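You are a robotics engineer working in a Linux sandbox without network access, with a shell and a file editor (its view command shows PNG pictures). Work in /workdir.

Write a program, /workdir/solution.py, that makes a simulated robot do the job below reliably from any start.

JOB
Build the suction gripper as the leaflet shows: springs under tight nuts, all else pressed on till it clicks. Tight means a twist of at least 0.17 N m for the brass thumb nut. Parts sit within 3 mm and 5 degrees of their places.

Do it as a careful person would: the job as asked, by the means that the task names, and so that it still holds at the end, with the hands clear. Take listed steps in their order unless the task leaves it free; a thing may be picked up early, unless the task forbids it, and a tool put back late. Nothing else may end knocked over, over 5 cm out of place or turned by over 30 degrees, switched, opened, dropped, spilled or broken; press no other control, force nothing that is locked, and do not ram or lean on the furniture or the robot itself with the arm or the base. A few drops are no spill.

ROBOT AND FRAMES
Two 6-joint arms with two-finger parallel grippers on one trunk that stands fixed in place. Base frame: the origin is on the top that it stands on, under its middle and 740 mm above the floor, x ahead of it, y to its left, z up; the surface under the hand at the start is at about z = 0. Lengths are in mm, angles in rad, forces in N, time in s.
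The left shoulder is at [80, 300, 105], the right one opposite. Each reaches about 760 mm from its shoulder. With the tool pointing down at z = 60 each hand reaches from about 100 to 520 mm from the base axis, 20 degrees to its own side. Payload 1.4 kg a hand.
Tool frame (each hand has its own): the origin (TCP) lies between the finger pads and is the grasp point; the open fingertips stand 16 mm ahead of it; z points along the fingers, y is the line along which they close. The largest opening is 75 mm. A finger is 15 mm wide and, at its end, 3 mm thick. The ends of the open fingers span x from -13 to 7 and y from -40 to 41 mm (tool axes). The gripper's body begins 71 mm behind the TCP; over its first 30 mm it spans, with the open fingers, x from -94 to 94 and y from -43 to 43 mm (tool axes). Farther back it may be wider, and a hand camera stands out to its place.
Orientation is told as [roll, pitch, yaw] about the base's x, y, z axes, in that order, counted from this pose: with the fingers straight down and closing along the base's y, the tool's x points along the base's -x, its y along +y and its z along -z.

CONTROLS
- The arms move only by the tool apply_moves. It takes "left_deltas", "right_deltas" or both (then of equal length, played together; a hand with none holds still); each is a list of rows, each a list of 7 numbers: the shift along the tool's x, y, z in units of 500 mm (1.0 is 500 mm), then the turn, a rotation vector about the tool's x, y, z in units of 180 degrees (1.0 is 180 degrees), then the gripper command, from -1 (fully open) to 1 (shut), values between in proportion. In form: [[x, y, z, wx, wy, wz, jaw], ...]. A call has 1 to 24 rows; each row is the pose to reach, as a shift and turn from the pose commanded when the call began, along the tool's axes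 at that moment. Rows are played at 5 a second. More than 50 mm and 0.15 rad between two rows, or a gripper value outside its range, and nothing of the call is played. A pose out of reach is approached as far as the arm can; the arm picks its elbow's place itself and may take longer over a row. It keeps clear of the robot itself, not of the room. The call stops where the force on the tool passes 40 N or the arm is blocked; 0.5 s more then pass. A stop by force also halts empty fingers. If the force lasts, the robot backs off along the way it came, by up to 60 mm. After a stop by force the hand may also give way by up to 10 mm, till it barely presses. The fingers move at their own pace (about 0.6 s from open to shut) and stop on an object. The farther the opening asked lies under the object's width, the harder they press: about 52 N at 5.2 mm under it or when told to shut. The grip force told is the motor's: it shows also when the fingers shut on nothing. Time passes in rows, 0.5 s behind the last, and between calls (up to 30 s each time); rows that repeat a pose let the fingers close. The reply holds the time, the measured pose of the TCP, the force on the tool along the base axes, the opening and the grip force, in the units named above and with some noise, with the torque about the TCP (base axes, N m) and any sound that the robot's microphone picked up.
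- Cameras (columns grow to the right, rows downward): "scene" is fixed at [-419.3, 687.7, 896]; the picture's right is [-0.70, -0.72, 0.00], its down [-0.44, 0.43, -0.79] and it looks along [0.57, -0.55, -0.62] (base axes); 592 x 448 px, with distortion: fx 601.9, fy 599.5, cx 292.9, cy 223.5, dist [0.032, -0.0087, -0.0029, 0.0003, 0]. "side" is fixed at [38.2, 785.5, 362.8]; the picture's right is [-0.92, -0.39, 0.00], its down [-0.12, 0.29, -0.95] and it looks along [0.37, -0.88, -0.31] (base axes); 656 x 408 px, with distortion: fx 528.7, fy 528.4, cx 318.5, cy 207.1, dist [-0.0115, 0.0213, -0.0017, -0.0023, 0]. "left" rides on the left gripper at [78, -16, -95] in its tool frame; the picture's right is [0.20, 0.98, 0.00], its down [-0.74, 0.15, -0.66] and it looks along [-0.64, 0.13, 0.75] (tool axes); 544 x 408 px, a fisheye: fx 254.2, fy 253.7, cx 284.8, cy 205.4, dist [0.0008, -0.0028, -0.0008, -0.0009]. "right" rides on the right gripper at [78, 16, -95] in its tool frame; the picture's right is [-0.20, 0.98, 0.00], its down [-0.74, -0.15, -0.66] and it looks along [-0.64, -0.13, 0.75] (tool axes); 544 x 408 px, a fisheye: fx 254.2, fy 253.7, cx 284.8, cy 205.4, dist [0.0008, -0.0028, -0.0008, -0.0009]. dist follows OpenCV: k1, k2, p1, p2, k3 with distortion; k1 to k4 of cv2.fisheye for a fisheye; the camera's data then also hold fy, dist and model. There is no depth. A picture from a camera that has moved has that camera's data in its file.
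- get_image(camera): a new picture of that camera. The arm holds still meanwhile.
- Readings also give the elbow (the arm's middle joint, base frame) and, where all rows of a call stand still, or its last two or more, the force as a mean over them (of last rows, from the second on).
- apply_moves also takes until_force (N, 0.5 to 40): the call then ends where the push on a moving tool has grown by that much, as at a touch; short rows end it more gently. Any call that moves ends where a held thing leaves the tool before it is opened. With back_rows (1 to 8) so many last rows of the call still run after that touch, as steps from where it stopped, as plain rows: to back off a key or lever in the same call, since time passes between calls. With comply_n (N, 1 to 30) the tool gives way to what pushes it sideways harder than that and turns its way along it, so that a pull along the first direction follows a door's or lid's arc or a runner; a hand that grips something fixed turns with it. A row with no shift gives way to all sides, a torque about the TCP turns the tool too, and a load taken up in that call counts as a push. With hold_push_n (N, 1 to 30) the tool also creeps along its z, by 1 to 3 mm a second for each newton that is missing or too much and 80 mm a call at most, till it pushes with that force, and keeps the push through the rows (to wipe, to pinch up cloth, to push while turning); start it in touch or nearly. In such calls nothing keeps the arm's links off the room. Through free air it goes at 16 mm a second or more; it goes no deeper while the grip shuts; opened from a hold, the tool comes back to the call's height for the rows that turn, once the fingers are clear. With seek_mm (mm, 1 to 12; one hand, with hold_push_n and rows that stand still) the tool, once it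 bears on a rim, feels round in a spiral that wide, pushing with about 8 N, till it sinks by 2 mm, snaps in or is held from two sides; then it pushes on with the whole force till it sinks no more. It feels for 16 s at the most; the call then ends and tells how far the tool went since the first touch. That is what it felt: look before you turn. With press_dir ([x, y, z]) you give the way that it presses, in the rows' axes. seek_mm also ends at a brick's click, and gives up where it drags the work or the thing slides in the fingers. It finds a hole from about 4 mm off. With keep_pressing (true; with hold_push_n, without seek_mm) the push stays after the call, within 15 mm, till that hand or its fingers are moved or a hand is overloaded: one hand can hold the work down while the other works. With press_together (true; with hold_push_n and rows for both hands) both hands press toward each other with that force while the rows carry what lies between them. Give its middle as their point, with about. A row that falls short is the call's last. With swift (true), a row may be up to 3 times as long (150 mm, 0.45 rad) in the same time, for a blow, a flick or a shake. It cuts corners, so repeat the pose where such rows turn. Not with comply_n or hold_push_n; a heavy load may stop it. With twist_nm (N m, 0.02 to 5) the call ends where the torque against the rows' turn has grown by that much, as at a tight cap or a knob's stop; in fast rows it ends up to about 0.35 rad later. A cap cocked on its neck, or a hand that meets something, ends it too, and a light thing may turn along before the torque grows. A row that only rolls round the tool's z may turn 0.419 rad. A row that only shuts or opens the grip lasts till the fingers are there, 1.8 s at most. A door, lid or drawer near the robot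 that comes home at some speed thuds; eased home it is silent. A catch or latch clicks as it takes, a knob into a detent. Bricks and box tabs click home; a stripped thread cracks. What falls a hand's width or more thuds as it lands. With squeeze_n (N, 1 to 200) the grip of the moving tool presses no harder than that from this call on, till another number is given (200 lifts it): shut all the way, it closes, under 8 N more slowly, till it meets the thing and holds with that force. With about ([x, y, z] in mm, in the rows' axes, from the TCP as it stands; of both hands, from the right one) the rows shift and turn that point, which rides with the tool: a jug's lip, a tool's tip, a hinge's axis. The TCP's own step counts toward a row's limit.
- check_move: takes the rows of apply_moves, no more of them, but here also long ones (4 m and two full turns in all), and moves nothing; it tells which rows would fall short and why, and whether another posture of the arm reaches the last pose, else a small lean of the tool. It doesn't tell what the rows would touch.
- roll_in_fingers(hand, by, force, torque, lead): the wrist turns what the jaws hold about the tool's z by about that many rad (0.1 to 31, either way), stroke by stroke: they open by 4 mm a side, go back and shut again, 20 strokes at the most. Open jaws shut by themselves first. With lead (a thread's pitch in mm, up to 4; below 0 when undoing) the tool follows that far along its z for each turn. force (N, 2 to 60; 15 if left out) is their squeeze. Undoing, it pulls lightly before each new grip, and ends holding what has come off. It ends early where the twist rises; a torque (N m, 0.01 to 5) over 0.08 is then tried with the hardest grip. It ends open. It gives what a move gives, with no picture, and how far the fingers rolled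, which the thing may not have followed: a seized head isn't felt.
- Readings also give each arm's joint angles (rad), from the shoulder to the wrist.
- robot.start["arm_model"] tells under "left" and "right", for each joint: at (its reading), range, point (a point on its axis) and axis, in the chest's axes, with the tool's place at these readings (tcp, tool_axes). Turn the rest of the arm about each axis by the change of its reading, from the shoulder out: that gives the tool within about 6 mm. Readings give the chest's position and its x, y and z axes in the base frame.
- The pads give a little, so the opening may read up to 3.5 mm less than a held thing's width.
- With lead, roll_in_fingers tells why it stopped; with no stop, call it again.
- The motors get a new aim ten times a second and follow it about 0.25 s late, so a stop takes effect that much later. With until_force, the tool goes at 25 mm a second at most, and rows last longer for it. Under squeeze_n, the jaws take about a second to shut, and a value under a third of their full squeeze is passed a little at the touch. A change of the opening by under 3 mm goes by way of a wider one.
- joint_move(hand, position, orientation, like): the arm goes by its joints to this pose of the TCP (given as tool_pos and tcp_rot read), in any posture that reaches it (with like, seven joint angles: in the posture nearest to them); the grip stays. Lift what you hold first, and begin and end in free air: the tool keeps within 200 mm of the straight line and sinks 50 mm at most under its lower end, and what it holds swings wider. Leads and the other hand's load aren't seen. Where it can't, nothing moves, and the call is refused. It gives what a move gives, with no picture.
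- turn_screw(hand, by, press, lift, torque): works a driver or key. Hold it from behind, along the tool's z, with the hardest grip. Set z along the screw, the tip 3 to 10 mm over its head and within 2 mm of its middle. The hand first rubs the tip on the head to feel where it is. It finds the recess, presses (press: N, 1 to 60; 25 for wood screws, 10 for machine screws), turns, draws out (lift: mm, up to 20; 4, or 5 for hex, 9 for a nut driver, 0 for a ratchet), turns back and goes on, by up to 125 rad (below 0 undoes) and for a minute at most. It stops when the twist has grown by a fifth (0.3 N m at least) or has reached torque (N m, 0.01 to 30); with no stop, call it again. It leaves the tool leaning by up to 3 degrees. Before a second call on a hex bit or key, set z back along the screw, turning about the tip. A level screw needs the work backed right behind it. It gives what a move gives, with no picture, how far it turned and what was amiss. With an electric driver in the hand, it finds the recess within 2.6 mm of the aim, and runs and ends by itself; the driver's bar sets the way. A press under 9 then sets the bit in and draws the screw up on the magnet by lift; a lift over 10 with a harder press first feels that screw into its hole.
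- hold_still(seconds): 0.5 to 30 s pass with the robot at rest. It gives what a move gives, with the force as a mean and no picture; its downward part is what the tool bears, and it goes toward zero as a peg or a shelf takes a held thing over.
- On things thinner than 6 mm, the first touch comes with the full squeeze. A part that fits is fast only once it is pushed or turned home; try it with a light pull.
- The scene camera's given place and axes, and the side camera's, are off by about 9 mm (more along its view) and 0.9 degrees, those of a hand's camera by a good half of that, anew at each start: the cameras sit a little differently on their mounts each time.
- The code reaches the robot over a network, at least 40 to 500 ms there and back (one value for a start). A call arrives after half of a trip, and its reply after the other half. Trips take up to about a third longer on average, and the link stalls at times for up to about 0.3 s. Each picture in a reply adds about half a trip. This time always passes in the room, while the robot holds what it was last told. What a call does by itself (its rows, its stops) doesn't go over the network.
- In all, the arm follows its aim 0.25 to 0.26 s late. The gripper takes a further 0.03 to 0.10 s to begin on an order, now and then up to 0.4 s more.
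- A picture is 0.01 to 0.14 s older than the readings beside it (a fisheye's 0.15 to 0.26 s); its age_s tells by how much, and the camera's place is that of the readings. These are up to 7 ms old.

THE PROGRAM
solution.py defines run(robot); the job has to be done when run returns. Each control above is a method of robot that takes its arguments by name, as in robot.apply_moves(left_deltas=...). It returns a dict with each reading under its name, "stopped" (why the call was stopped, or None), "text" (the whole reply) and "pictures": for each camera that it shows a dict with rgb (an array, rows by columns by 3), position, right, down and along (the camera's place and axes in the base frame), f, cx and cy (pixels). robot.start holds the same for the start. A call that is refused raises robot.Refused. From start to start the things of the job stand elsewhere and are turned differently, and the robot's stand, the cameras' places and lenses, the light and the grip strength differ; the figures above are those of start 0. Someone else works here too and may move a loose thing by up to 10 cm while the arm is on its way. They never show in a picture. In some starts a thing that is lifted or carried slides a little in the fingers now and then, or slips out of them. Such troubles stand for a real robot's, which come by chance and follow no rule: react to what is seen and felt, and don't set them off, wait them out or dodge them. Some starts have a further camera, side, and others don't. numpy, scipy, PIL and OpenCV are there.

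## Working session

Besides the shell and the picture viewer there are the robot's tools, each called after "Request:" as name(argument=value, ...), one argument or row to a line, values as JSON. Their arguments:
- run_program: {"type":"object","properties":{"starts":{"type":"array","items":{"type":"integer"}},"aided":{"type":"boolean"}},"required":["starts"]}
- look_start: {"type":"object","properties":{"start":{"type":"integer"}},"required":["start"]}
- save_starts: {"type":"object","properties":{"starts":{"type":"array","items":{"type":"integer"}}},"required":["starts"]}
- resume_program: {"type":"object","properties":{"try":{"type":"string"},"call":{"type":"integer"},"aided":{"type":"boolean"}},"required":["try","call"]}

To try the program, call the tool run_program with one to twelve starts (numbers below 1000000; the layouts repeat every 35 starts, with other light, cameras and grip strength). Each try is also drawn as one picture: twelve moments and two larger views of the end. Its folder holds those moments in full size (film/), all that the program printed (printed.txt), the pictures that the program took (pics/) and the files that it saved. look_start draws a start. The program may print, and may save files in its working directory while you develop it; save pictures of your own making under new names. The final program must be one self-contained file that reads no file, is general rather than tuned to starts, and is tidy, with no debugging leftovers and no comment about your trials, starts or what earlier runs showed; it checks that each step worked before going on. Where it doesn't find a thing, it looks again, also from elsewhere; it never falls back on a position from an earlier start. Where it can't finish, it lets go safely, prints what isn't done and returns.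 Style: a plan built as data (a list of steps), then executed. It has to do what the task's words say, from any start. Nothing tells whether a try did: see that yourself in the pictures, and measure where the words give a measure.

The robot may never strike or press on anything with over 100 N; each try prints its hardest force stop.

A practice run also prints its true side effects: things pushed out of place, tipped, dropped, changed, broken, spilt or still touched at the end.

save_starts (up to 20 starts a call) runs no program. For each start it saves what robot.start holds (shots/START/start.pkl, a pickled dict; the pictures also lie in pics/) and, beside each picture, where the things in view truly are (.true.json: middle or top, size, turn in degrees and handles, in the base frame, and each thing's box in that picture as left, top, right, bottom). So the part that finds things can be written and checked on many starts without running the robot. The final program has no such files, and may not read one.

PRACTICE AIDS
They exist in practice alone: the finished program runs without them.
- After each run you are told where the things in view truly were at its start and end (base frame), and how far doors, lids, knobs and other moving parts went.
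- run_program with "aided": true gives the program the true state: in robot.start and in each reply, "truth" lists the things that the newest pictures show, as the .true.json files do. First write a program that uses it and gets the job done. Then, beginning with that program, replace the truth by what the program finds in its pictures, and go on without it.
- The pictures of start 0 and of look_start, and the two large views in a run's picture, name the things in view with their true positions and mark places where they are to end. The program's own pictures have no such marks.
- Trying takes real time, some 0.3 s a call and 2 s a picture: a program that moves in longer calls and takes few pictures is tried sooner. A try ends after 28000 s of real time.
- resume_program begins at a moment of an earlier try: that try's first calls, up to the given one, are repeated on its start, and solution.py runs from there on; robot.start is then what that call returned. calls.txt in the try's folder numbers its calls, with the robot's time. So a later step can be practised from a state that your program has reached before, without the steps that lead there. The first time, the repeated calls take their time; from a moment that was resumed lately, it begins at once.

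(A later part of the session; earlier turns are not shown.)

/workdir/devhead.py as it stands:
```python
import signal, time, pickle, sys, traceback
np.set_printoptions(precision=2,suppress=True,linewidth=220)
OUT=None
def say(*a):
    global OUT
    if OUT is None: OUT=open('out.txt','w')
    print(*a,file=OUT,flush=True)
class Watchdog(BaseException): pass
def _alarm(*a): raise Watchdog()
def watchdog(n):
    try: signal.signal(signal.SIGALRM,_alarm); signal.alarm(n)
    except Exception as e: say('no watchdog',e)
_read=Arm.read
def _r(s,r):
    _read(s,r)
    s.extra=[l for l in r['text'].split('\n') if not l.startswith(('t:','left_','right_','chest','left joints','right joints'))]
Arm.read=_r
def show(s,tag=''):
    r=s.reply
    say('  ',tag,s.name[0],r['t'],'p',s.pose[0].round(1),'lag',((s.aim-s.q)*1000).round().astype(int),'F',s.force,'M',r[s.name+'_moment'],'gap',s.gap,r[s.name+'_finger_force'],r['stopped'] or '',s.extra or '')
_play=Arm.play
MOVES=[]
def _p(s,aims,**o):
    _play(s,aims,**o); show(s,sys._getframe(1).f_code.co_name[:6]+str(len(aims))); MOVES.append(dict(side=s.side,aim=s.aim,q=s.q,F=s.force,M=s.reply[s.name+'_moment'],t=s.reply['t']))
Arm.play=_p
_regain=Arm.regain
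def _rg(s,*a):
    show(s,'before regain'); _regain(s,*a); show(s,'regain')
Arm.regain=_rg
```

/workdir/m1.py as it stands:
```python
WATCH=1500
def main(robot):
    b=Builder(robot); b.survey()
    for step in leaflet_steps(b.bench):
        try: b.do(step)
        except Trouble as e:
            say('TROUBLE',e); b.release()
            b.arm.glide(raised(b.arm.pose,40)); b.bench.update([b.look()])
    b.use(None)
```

```bash
cd /workdir; grep -v '^   ' runs/012*/out.txt | cut -c1-220 | head -230
```

```text
>> survey 0s cpu 1
look 0 survey 0 [0. 0. 0.]
look 1 survey 6 [-1.2  -2.3   2.44]
look 2 survey 7 [-1.43 -0.05 -0.49]
look 3 survey 1 [ 0.29 -0.11  0.57]
look 4 survey 2 [ 0.12 -0.15  0.75]
look 5 survey 0 [ 0.  0. -0.]
look 6 survey 0 [ 0.  0. -0.]
look 7 survey 0 [0. 0. 0.]
look 8 survey 6 [-0.52 -3.45  0.63]
look 9 survey 6 [ 1.33  0.38 -1.06]
look 10 survey 2 [ 0.08 -0.15 -0.06]
look 11 survey 2 [0.3  0.24 0.74]
look 12 survey 0 [-0. -0. -0.]
look 13 survey 0 [-0. -0. -0.]
look 14 survey 7 [ 1.02 -0.18 -0.17]
look 15 survey 7 [-1.07  0.44  0.02]
look 16 survey 7 [ 0.49  0.15 -0.45]
look 17 survey 7 [ 0.4  -0.24  0.19]
look 18 survey 8 [ 0.15  0.28 -0.64]
look 19 survey 8 [ 0.41  0.54 -0.2 ]
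look 20 survey 6 [-0.35  0.33 -0.31]
look 21 survey 7 [-0.24 -0.41 -0.12]
look 22 survey 6 [ 0.25  0.01 -0.08]
look 23 survey 6 [ 0.15  0.06 -0.42]
plate [337.91 -49.75  -0.  ] [340 -50]
1 [ 0.01 -0.05 -0.78 -0.62 -0.42  1.08] [-0.12  0.77  1.3 ] [5.45 4.44 1.41]
-1 [-0.13  0.19 -0.93  2.47 -0.63 -0.97] [-0.   -0.71  0.08] [ 3.52 -3.37 -0.28]
  map silencer [524. -48.  -0.] true-est [-0.53 -0.15  0.  ] tilt 0 yaw 155.0
  map box probe [ 412. -222.    0.] true-est [-1.72  0.19  0.  ] tilt 0 yaw 116.0
  map brass thumb nut [365. 247.  -0.] true-est [-1.86 -0.64  0.  ] tilt 0 yaw -115.0
  map blanking cap [ 483. -304.   -0.] true-est [-0.18 -1.01  0.  ] tilt 0 yaw -180.0
  map suction cup [ 385. -510.    0.] true-est [-1.68  0.92  0.5 ] tilt 0 yaw -13.0
  map blanking cap [ 211. -234.    0.] true-est [-0.58 -0.27  0.  ] tilt 0 yaw -144.0
  map suction cup [ 513. -369.    0.] true-est [-133.57  -11.46    0.5 ] tilt 0 yaw 17.0
  map brass thumb nut [294. 170.  -0.] true-est [-0.91  0.2   0.  ] tilt 0 yaw -174.0
  map suction cup [ 465. -153.    0.] true-est [ 0.6 -0.6  0.5] tilt 0 yaw -72.0
  map brass thumb nut [531. 288.  -0.] true-est [-2.66 -1.46  0.  ] tilt 0 yaw 157.0
  map vacuum ejector [266. 349.   0.] true-est [-0.07 -2.18  0.  ] tilt 0 yaw -85.0
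  map suction cup [ 381. -381.    0.] true-est [-1.5   0.82  0.5 ] tilt 0 yaw 17.0
  map brass thumb nut [203. -21.   0.] true-est [-0.37  0.97  0.  ] tilt 0 yaw 35.0
  map spring [336.  87.  -0.] true-est [ 0.37 -0.91  0.  ] tilt 0 yaw 8.0
  map spring [470. 153.  -0.] true-est [ 0.31 -2.96  0.  ] tilt 0 yaw 6.0
  map spring [464. 189.   0.] true-est [ 1.49 -0.48  0.  ] tilt 0 yaw 146.0
  map spring [522. 245.   0.] true-est [ 1.25 -1.7   0.  ] tilt 0 yaw 174.0
COUNT [2, 1, 1, 1, 4, 4, 4]
>> do blanking cap at (-50, 0) on the plate 59s cpu 6
carry right blanking cap [ 483.29 -304.2    -0.  ] cost 0.2 lean 0.10 38 [287.91 -49.59  50.  ] True
>> pick 59s cpu 6
look 24 pick 0 [-0. -0.  0.]
look 25 pick 0 [-0. -0.  0.]
look 26 pick 0 [-0. -0.  0.]
grip blanking cap [-1.24  0.   22.08] tilt 0.1 true-est [-3.9   0.26  0.19] tilt 0 yaw -180.0 None
>> slip_over blanking cap at (-50, 0) on the plate 70s cpu 6
look 27 slip_over 4 [-2.27 -0.88 -0.36]
grip blanking cap [-1.24  0.   22.08] tilt 0.9 true-est [-0.56 -0.15 -0.22] tilt 1 yaw -131.0 None
push 5 from (array([ 1.2 , -0.28]),) off [0.82 0.1  8.2 ]
push 5 from (array([-0.23,  0.73]),) off [0.52 0.13 0.99]
>> press blanking cap at (-50, 0) on the plate 88s cpu 7
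push 14 from (array([0.52, 0.13]),) off [-0.26  0.86 -1.2 ]
look 28 inspect 7 [ 1.01 -0.02 -0.15]
inspect blanking cap (array([ 0.55, -0.  ]), np.float64(0.9354838709677419), np.float64(1.0)) true-est [-0.32  0.2   0.  ] tilt 0 yaw -131.0
>> do blanking cap at (50, 0) on the plate 92s cpu 7
carry right blanking cap [ 210.9  -234.09    0.  ] cost 0.2 lean 0.10 38 [387.58 -49.76  50.  ] True
>> pick 92s cpu 7
look 29 pick 2 [-0.35 -0.06 -0.71]
look 30 pick 2 [-0.05  0.06  0.11]
look 31 pick 1 [ 0.04 -0.03  0.01]
grip blanking cap [-0.77  0.   21.59] tilt 0.1 true-est [-1.47  0.04  0.1 ] tilt 0 yaw -144.0 None
>> slip_over blanking cap at (50, 0) on the plate 102s cpu 7
look 32 slip_over 6 [-0.21 -0.49 -0.54]
grip blanking cap [-0.77  0.   21.59] tilt 0.7 true-est [-0.39  0.77  0.69] tilt 1 yaw -107.0 None
push 5 from (array([-0.82,  0.39]),) off [ 0.01 -0.32  6.1 ]
push 5 from (array([ 0.52, -0.86]),) off [ 0.65 -1.33  0.2 ]
>> press blanking cap at (50, 0) on the plate 116s cpu 8
push 14 from (array([ 0.65, -1.33]),) off [ 0.31 -1.04 -2.18]
look 33 inspect 6 [0.07 0.3  0.41]
inspect blanking cap (array([ 0.02, -0.21]), np.float64(0.8524590163934426), np.float64(1.0)) true-est [-0.26 -0.01  0.  ] tilt 0 yaw -107.0
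>> do vacuum ejector at (0, 24) on the plate 119s cpu 8
carry left vacuum ejector [266.23 348.66   0.  ] cost 0.5 lean 0.20 44 [337.41 -25.59  50.  ] True
>> pick 119s cpu 8
look 34 pick 0 [-0. -0.  0.]
look 35 pick 0 [-0. -0.  0.]
look 36 pick 0 [-0. -0.  0.]
grip vacuum ejector [-1.14 -0.   22.28] tilt 0.1 true-est [-0.81 -3.15 -0.84] tilt 0 yaw -84.0 None
>> slip_over vacuum ejector at (0, 24) on the plate 129s cpu 8
look 37 slip_over 4 [-0.88 -0.13 -0.48]
grip vacuum ejector [-1.14 -0.   22.28] tilt 1.1 true-est [-0.05  1.13  0.4 ] tilt 1 yaw 90.0 None
push 5 from (array([-1.6 ,  1.17]),) off [-1.99  1.39  8.32]
push 5 from (array([0.11, 1.11]),) off [0.1  1.6  8.23]
push 5 from (array([-0.51, -1.47]),) off [-1.26 -2.37 -0.43]
>> press vacuum ejector at (0, 24) on the plate 154s cpu 8
push 14 from (array([-1.26, -2.37]),) off [-0.47 -1.1  -1.66]
push 22 from (array([-0.47, -1.1 ]),) off [-1.35  0.54 -4.18]
push 31 from (array([-1.35,  0.54]),) off [-2.69  0.49 -9.31]
TROUBLE the vacuum ejector did not click
look 38 main 5 [0.92 0.22 0.04]
>> do silencer at (0, 24) on the plate 160s cpu 8
carry right silencer [524.18 -48.86  -0.  ] cost 0.9 lean 0.30 38 [337.49 -25.69  74.  ] True
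>> pick 160s cpu 9
look 39 pick 0 [-0.  0. -0.]
look 40 pick 0 [-0.  0. -0.]
look 41 pick 0 [-0.  0. -0.]
grip silencer [ 0.97 -0.   23.79] tilt 0.6 true-est [-1.03 -0.9   0.9 ] tilt 0 yaw 155.0 None
>> slip_over silencer at (0, 24) on the plate 173s cpu 9
look 42 slip_over 6 [-0.05 -1.16 -0.22]
grip silencer [ 0.97 -0.   23.79] tilt 0.8 true-est [0.18 0.26 0.16] tilt 1 yaw 172.0 None
push 5 from (array([ 0.12, -0.45]),) off [ 0.58 -0.73  6.38]
push 5 from (array([-1.4 ,  0.22]),) off [-1.34  0.57  7.24]
push 5 from (array([ 0.42, -0.06]),) off [ 0.64 -0.87  4.59]
push 5 from (array([-0.39,  0.19]),) off [-0.77  0.83  7.34]
push 5 from (array([0.54, 1.82]),) off [0.53 1.91 7.35]
push 5 from (array([-2.54, -3.13]),) off [-2.92 -2.49  7.29]
push 5 from (array([ 0.75, -0.9 ]),) off [ 0.13 -0.17  2.7 ]
>> press silencer at (0, 24) on the plate 220s cpu 10
push 14 from (array([ 0.13, -0.17]),) off [-1.11  0.33 -1.68]
look 43 inspect 7 [0.05 0.37 0.45]
inspect silencer (array([-0.01, -0.34]), np.float64(1.0), np.float64(1.0)) true-est [-0.23  0.01  0.  ] tilt 0 yaw 172.0
>> do box probe at (0, -38) on the plate 224s cpu 10
carry right box probe [ 413.52 -222.29    0.  ] cost 0.0 lean 0.10 38 [337.04 -87.68  50.  ] True
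>> pick 224s cpu 10
look 44 pick 1 [-0.24  0.02 -0.35]
look 45 pick 0 [0. 0. 0.]
look 46 pick 0 [0. 0. 0.]
grip box probe [-0.05 -0.   33.8 ] tilt 0.6 true-est [-1.06  0.79  0.18] tilt 0 yaw 116.0 None
>> slip_over box probe at (0, -38) on the plate 235s cpu 11
look 47 slip_over 6 [-0.78  0.82  0.05]
grip box probe [-0.05 -0.   33.8 ] tilt 0.8 true-est [-0.15 -0.59  0.62] tilt 1 yaw 142.0 None
push 5 from (array([-0.23, -0.58]),) off [-0.59 -0.12  9.53]
push 5 from (array([0.2 , 0.91]),) off [0.13 1.16 7.03]
push 5 from (array([ 0.88, -1.75]),) off [-0.24 -0.29  9.78]
push 5 from (array([-2.25, -0.43]),) off [-2.43 -0.11  9.85]
push 5 from (array([1.33, 0.79]),) off [1.24 0.7  9.68]
push 5 from (array([-2.7 ,  0.39]),) off [-2.67  0.37  9.84]
push 5 from (array([-1.41,  1.41]),) off [-2.06  2.21  9.51]
push 5 from (array([-2.54, -3.44]),) off [-2.31 -3.99 10.14]
push 5 from (array([ 0.45, -0.33]),) off [ 1.62 -1.72  9.87]
push 5 from (array([ 2.11, -0.81]),) off [ 2.33 -0.89  9.94]
push 5 from (array([-0.79,  2.56]),) off [-0.73  2.23 10.02]
push 5 from (array([-2.12, -1.52]),) off [-2.07 -1.58  9.75]
TROUBLE the box probe did not go over its pin
look 48 main 6 [ 0.76  0.15 -0.21]
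>> do spring at (45, -85) on the plate 299s cpu 11
carry right spring [335.96  87.16  -0.  ] cost 0.6 lean 0.10 36 [ 382.02 -134.89   50.  ] True
>> pick 300s cpu 13
look 49 pick 2 [ 0.54 -0.74 -0.07]
look 50 pick 1 [-0.   -0.01 -0.03]
look 51 pick 1 [ 0.23 -0.35  0.26]
grip spring [-0.13  0.   23.12] tilt 0.4 true-est [1.05 4.03 0.36] tilt 0 yaw 6.0 None
>> slip_over spring at (45, -85) on the plate 309s cpu 13
look 52 slip_over 5 [-0.81  1.13 -0.13]
grip spring [-0.13  0.   23.12] tilt 1.2 true-est [2.97 1.84 0.72] tilt 1 yaw -45.0 None
push 5 from (array([-2.2 , -0.04]),) off [-3.8  -1.81 46.81]
>> lower spring at (45, -85) on the plate 2.0 319s cpu 13
look 53 inspect 6 [ 0.7  -0.46  0.46]
inspect spring (array([ 0.49, -1.43]), np.float64(0.5857142857142857), np.float64(1.0)) true-est [0.08 0.82 0.  ] tilt 0 yaw -44.0
>> do spring at (-45, -85) on the plate 325s cpu 13
carry left spring [465.79 187.66   0.  ] cost 1.3 lean 0.40 36 [ 292.1  -134.83   50.  ] True
>> pick 326s cpu 14
look 54 pick 2 [-0.98  0.17 -0.11]
look 55 pick 1 [-0.03 -0.08 -0.22]
look 56 pick 1 [ 0.11 -0.06 -0.1 ]
grip spring [ 2.16 -0.   24.51] tilt 0.1 true-est [-0.04 -0.23  2.08] tilt 1 yaw 146.0 None
>> slip_over spring at (-45, -85) on the plate 336s cpu 14
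look 57 slip_over 4 [-1.25  0.   -0.38]
grip spring [ 2.16 -0.   24.51] tilt 1.7 true-est [ 0.7  -0.87  3.12] tilt 2 yaw 133.0 None
push 5 from (array([0.78, 0.4 ]),) off [ 0.5   1.3  41.85]
>> lower spring at (-45, -85) on the plate 2.0 346s cpu 14
push 5 from () off [ 0.2   1.22 41.21]
push 5 from () off [-0.01  1.01 41.35]
push 5 from () off [ 0.95  1.54 41.34]
push 5 from () off [ 0.99  1.51 41.34]
TROUBLE the spring stuck on its stud
look 58 main 0 [ 0.01 -0.    0.  ]
>> do spring at (45, 85) on the plate 356s cpu 14
carry left spring [465.45 189.35   0.  ] cost 0.3 lean 0.20 36 [382.04  34.88  50.  ] True
>> pick 357s cpu 15
look 59 pick 2 [ 0.01 -0.12  0.61]
TROUBLE the spring is no longer where it was seen
look 60 main 3 [ 0.07 -0.09  0.16]
>> do spring at (-45, 85) on the plate 363s cpu 15
carry left spring [468.75 151.43  -0.  ] cost 0.1 lean 0.10 36 [292.02  35.19  50.  ] True
>> pick 363s cpu 15
look 61 pick 0 [ 0.    0.   -0.01]
look 62 pick 0 [ 0.  0. -0.]
look 63 pick 0 [ 0.  0. -0.]
grip spring [-0.67  0.   21.79] tilt 0.0 true-est [ 0.57 -1.58 -0.3 ] tilt 0 yaw 6.0 None
>> slip_over spring at (-45, 85) on the plate 372s cpu 16
look 64 slip_over 3 [ 0.26 -0.31 -0.21]
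grip spring [-0.67  0.   21.79] tilt 1.3 true-est [ 0.11 -0.51 -0.2 ] tilt 1 yaw -23.0 None
push 5 from (array([-1.13,  1.13]),) off [ 0.21 -1.67 45.38]
>> lower spring at (-45, 85) on the plate 2.0 380s cpu 16
look 65 inspect 6 [ 0.09 -0.32 -0.2 ]
inspect spring (array([ 0.43, -0.63]), np.float64(0.6805555555555556), np.float64(1.0)) true-est [0.91 0.06 0.  ] tilt 0 yaw -23.0
>> do brass thumb nut at (45, -85) on the plate 385s cpu 16
carry right brass thumb nut [201.88 -19.26   0.  ] cost 0.0 lean 0.10 45 [ 381.58 -134.93   76.  ] True
>> pick 386s cpu 17
look 66 pick 4 [-0.16 -0.64 -0.46]
look 67 pick 0 [0. 0. 0.]
look 68 pick 0 [0. 0. 0.]
grip brass thumb nut [-0.26 -0.   21.23] tilt 0.2 true-est [-1.1   0.21  0.09] tilt 0 yaw 36.0 None
>> slip_over brass thumb nut at (45, -85) on the plate 400s cpu 17
look 69 slip_over 5 [-0.02 -0.22  0.02]
grip brass thumb nut [-0.26 -0.   21.23] tilt 1.2 true-est [ 0.1  -0.08  0.21] tilt 1 yaw 11.0 None
push 5 from (array([-0.26,  0.06]),) off [-0.97  0.16 17.99]
>> lower brass thumb nut at (45, -85) on the plate 7.5 408s cpu 17
push 5 from () off [-0.81  0.22 17.77]
push 5 from () off [-0.35 -1.01 17.6 ]
push 5 from () off [-0.57 -0.71 17.6 ]
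push 5 from () off [-0.76 -0.3  17.82]
TROUBLE the brass thumb nut stuck on its stud
look 70 main 5 [-0.2   0.28  0.23]
>> do brass thumb nut at (-45, -85) on the plate 420s cpu 17
carry right brass thumb nut [202.76 -21.07   0.  ] cost 0.0 lean 0.10 45 [ 291.63 -134.74   76.  ] True
>> pick 421s cpu 18
look 71 pick 3 [-0.41  0.5   0.03]
TROUBLE the brass thumb nut is no longer where it was seen
look 72 main 4 [-0.01  0.14  0.24]
>> do brass thumb nut at (45, 85) on the plate 427s cpu 18
carry left brass thumb nut [362.4  249.06  -0.  ] cost 0.1 lean 0.20 45 [382.04  35.15  76.  ] True
>> pick 427s cpu 18
look 73 pick 1 [0.04 0.02 0.04]
look 74 pick 0 [-0.  0.  0.]
look 75 pick 0 [-0.  0.  0.]
grip brass thumb nut [-1.   -0.   20.42] tilt 0.0 true-est [-1.93 -0.68  0.1 ] tilt 0 yaw -115.0 None
>> slip_over brass thumb nut at (45, 85) on the plate 439s cpu 19
look 76 slip_over 5 [-0.37 -0.27 -0.05]
grip brass thumb nut [-1.   -0.   20.42] tilt 0.6 true-est [-0.59  0.06  1.15] tilt 1 yaw -145.0 None
push 5 from (array([-1.31,  1.74]),) off [-1.97  1.19 25.51]
push 5 from (array([-1.51,  1.51]),) off [-1.93  1.32 25.83]
```

```bash
cd /workdir && wc -l src/*.py dev*.py m1.py && cat mk.sh && cat src/a_head.py src/b_things.py
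```

```text
   75 src/a_head.py
  146 src/b_things.py
  368 src/c_vis.py
  169 src/d_arm.py
  159 src/e_bench.py
  163 src/f_plan.py
  255 src/g_work.py
   60 dev.py
   29 devhead.py
    4 devplates.py
    9 m1.py
 1437 total
cat src/*.py devplates.py devhead.py dev.py "$@" > solution.py; python3 -m py_compile solution.py
"""Builds the suction gripper of the leaflet with two soft arms and their hand cameras.

The arms are calibrated against their own fingers and the gripper plate, the loose parts are
mapped, and the leaflet's steps are worked off from a list. Lengths are in mm, angles in rad.
A pose is a pair (position, rotation matrix).
"""
from copy import copy, deepcopy
from dataclasses import dataclass
from functools import cache
from itertools import product

import cv2
import numpy as np
from scipy.spatial.transform import Rotation

cv2.setNumThreads(1)
norm = np.linalg.norm
UP = np.array([0.0, 0.0, 1.0])


class Trouble(Exception):
    """A step did not go as it should."""


# ---------------------------------------------------------------- geometry

def rx(a):
    c, s = np.cos(a), np.sin(a)
    return np.array([[1, 0, 0], [0, c, -s], [0, s, c]])


def ry(a):
    c, s = np.cos(a), np.sin(a)
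    return np.array([[c, 0, s], [0, 1, 0], [-s, 0, c]])


def rz(a):
    c, s = np.cos(a), np.sin(a)
    return np.array([[c, -s, 0], [s, c, 0], [0, 0, 1]])


def turn(vector):
    return cv2.Rodrigues(np.array(vector, float))[0]


def turn_of(matrix):
    return Rotation.from_matrix(matrix).as_rotvec()


def wrap(angle, period=2 * np.pi):
    return (angle + period / 2) % period - period / 2


def chain(a, b):
    return a[0] + a[1] @ b[0], a[1] @ b[1]


def invert(pose):
    return -pose[1].T @ pose[0], pose[1].T


def raised(pose, height):
    return pose[0] + height * UP, pose[1]


def lathe(*rings):
    """Corner points of a convex solid of revolution, from (radius, height) pairs."""
    angles = np.linspace(0, 2 * np.pi, 32, endpoint=False)
    return np.array([(r * np.cos(a), r * np.sin(a), z) for r, z in rings for a in angles])


def block(length, width, bottom, top):
    return np.array(list(product((-length / 2, length / 2), (-width / 2, width / 2), (bottom, top))))


# ---------------------------------------------------------------- the kit

@dataclass(frozen=True, eq=False)
class Kind:
    """A sort of thing. Its origin is the middle of its underside."""
    name: str
    colour: str
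    solids: list          # convex pieces that have that colour
    radius: float
    height: float
    width: float = 0.0    # across the fingers
    pinch: float = 0.0    # height at which the fingertips hold it
    coloured: float = 99  # height up to which its outline has that colour
    squeeze: float = 200  # N


KEY = Kind("key", "blue", [block(32, 10, 5.5, 7)], 17, 7)
PEG = Kind("peg", "yellow", [lathe((6, 0), (6, 8.5), (5.5, 9))], 6, 9)
PORT = Kind("port", "yellow", [lathe((4, 0), (4, 6.8), (2.8, 8))], 4, 8)
TIP = Kind("stud tip", "yellow", [lathe((3, 0), (3, 7), (2, 8))], 4, 8)

CAP = Kind("blanking cap", "red", [lathe((9, 0), (9, 17), (8, 18))], 9, 18, 18, 5)
EJECTOR = Kind("vacuum ejector", "blue", [block(50, 24, 0, 24)], 28, 32, 24, 7)
SILENCER = Kind("silencer", "yellow", [lathe((9, 0), (9, 25), (8, 26))], 9, 26, 18, 7)
PROBE = Kind("box probe", "yellow", [lathe((12, 0), (12, 13)), lathe((9, 12), (9, 44))], 12, 52, 18, 18, 43)
SPRING = Kind("spring", "dark", [lathe((8, 0), (8, 2)), lathe((7.2, 1), (7.2, 25)), lathe((8.2, 23), (8.2, 26))], 8.5, 26, 16, 7, squeeze=25)
NUT = Kind("brass thumb nut", "yellow", [lathe((12.3, 0), (12.3, 15), (11.3, 16))], 12.5, 16, 25, 4)
CUP = Kind("suction cup", "green", [lathe((9, 0), (9, 12)), lathe((9, 10), (16, 15), (18, 37))], 18, 37, 36, 12)
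LOOSE = (CAP, EJECTOR, SILENCER, PROBE, SPRING, NUT, CUP)

PLATE_HALF = np.array([68.0, 108.0])
PLATE_TOP = 50.0
STUD_TOP = 102.0
EJECTOR_TOP = PLATE_TOP + 24
SPRING_TOP = PLATE_TOP + SPRING.height
THREAD_LENGTH, THREAD_PITCH = 7.5, 1.25
STUDS = ((45, 85), (45, -85), (-45, 85), (-45, -85))
PORTS = ((50, 0), (-50, 0))
KEY_AT, PEG_AT = (0, 24), (0, -38)
FITTINGS = ([(KEY, (*KEY_AT, PLATE_TOP)), (PEG, (*PEG_AT, PLATE_TOP))]
            + [(PORT, (*at, PLATE_TOP)) for at in PORTS]
            + [(TIP, (*at, STUD_TOP - TIP.height)) for at in STUDS])


# ---------------------------------------------------------------- the arm's build

DOWN = np.diag([-1.0, 1.0, -1.0])
JOINT_MIN = np.array([-2.583, -1.536, 0.38, -1.536, 0.035, -2.059])
JOINT_MAX = np.array([3.019, 2.059, 3.054, 1.536, 3.107, 2.059])
UPPER_ARM, FOREARM, FOREARM_BEND = 264.07, np.hypot(245, 60), np.arctan2(60, 245)
WRIST, HAND, TCP_OFFSET = 74.0, 166.27, 44.0
FULL_GAP, FINGER_END = 75.0, 16.0
# Sections through a finger: z, front x, back x, and y of the inner, outer front and outer back edge.
FINGER = np.array([(16, 5.9, -6.1, 0.0, 2.8, 2.0), (-10.5, 5.8, -29.3, 0.75, 7.5, 4.0),
                   (-45, 6.0, -61.3, 3.2, 21.6, 6.0), (-62, 6.0, -77.0, 4.4, 24.0, 22.0)])


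def shoulder(side):
    """The point of the first joint's axis at shoulder height; side is 1 (left) or -1 (right)."""
    return np.array([60.0, 300.0 * side, 105.0])


def forward(q, side):
    R = rz(-side * q[0])
    p = shoulder(side) + 20 * R[:, 0]
    R = R @ ry(q[1])
    p = p + UPPER_ARM * R[:, 2]
    R = R @ ry(q[2] - np.pi / 2)
    p = p + R @ (245, 0, 60)
    R = R @ ry(q[3] - np.pi / 2)
    p = p - WRIST * R[:, 2]
    R = R @ rx(side * (q[4] - np.pi / 2)) @ rz(side * q[5])
    return p + R @ (-TCP_OFFSET, 0, -HAND), R @ DOWN


def inverse(pose, side):
    """Joint angles of a pose. One that is too far away gives a stretched elbow, out of its range."""
    p, R = pose
    w = p - TCP_OFFSET * R[:, 0] - HAND * R[:, 2] - shoulder(side)
    azimuth = np.arctan2(w[1], w[0])
    M = rz(-azimuth) @ R @ DOWN
    pitch, roll, spin = np.arctan2(M[0, 2], M[2, 2]), -np.arcsin(M[1, 2]), np.arctan2(M[1, 0], M[1, 1])
    r = np.hypot(w[0], w[1]) - 20 + WRIST * np.sin(pitch)
    z = w[2] + WRIST * np.cos(pitch)
    bend = np.arccos(min(1, max(-1, (r * r + z * z - UPPER_ARM ** 2 - FOREARM ** 2) / (2 * UPPER_ARM * FOREARM))))
    upper = np.arctan2(r, z) - np.arctan2(FOREARM * np.sin(bend), UPPER_ARM + FOREARM * np.cos(bend))
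    elbow = bend + FOREARM_BEND
    return np.array([-side * azimuth, upper, elbow, pitch - upper - elbow + np.pi,
                     side * roll + np.pi / 2, side * spin])


def joint_room(q):
    """How far the joint nearest to an end of its range is from it."""
    return min((q - JOINT_MIN).min(), (JOINT_MAX - q).min())


def finger_solids(gap, side):
    rings = [np.array([(front, inner, z), (front, outer, z), (back, rear, z), (back, inner, z)])
             for z, front, back, inner, outer, rear in FINGER]
    return [(np.vstack(pair) + (0, gap / 2, 0)) * (1, side, 1) for pair in zip(rings, rings[1:])]


@cache
def hand_points(gap, side):
    """Points all over the fingers, the gripper's body and the camera, in the tool's frame."""
    points = []
    for z in np.r_[16:-30:-6, -32:-63:-10]:
        front, back, inner, outer, rear = (np.interp(-z, -FINGER[:, 0], column) for column in FINGER.T[1:])
        for share in np.linspace(0, 1, int((front - back) / 12) + 2):
            points += [(front + share * (back - front), way * (gap / 2 + y), z)
                       for way in (1, -1) for y in (inner, outer + share * (rear - outer))]
    points += product(np.linspace(-94, 6, 8), np.linspace(-48, 48, 7), (-68,))
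    points += product((-94, -44, 6), (-48, 0, 48), (-110, -160))
    points += product((62, 78, 94), np.array([-16, 0, 16]) - 16 * side, (-78, -112))
    return np.array(points, float)


def body_room(q, side, gap):
    """How far the hand is from its own arm's base and upper arm."""
    p, R = forward(q, side)
    points = (hand_points(gap, side) @ R.T + p - shoulder(side)) @ rz(-side * q[0])
    base = np.hypot(np.hypot(points[:, 0], points[:, 1]), np.maximum(points[:, 2], 0)) - 67
    points = (points - (20, 0, 0)) @ ry(q[1])
    link = np.hypot(np.hypot(points[:, 0], points[:, 1]), np.minimum(points[:, 2], 0)) - 47
    return min(base.min(), link.min())


def attitude(yaw, lean):
    """The tool pointing down, or by lean towards the direction yaw, with its fingers closing level."""
    return rz(yaw) @ ry(-lean) @ DOWN


def heading(side, p):
    return np.arctan2(*(p[:2] - shoulder(side)[:2])[::-1])


def distance(side, p):
    return norm(p[:2] - shoulder(side)[:2])


def slope(function, x, step=1e-4):
    """Value and Jacobian of a function."""
    value = function(x)
    return value, np.array([(function(x + step * e) - value) / step for e in np.eye(len(x))]).T
```

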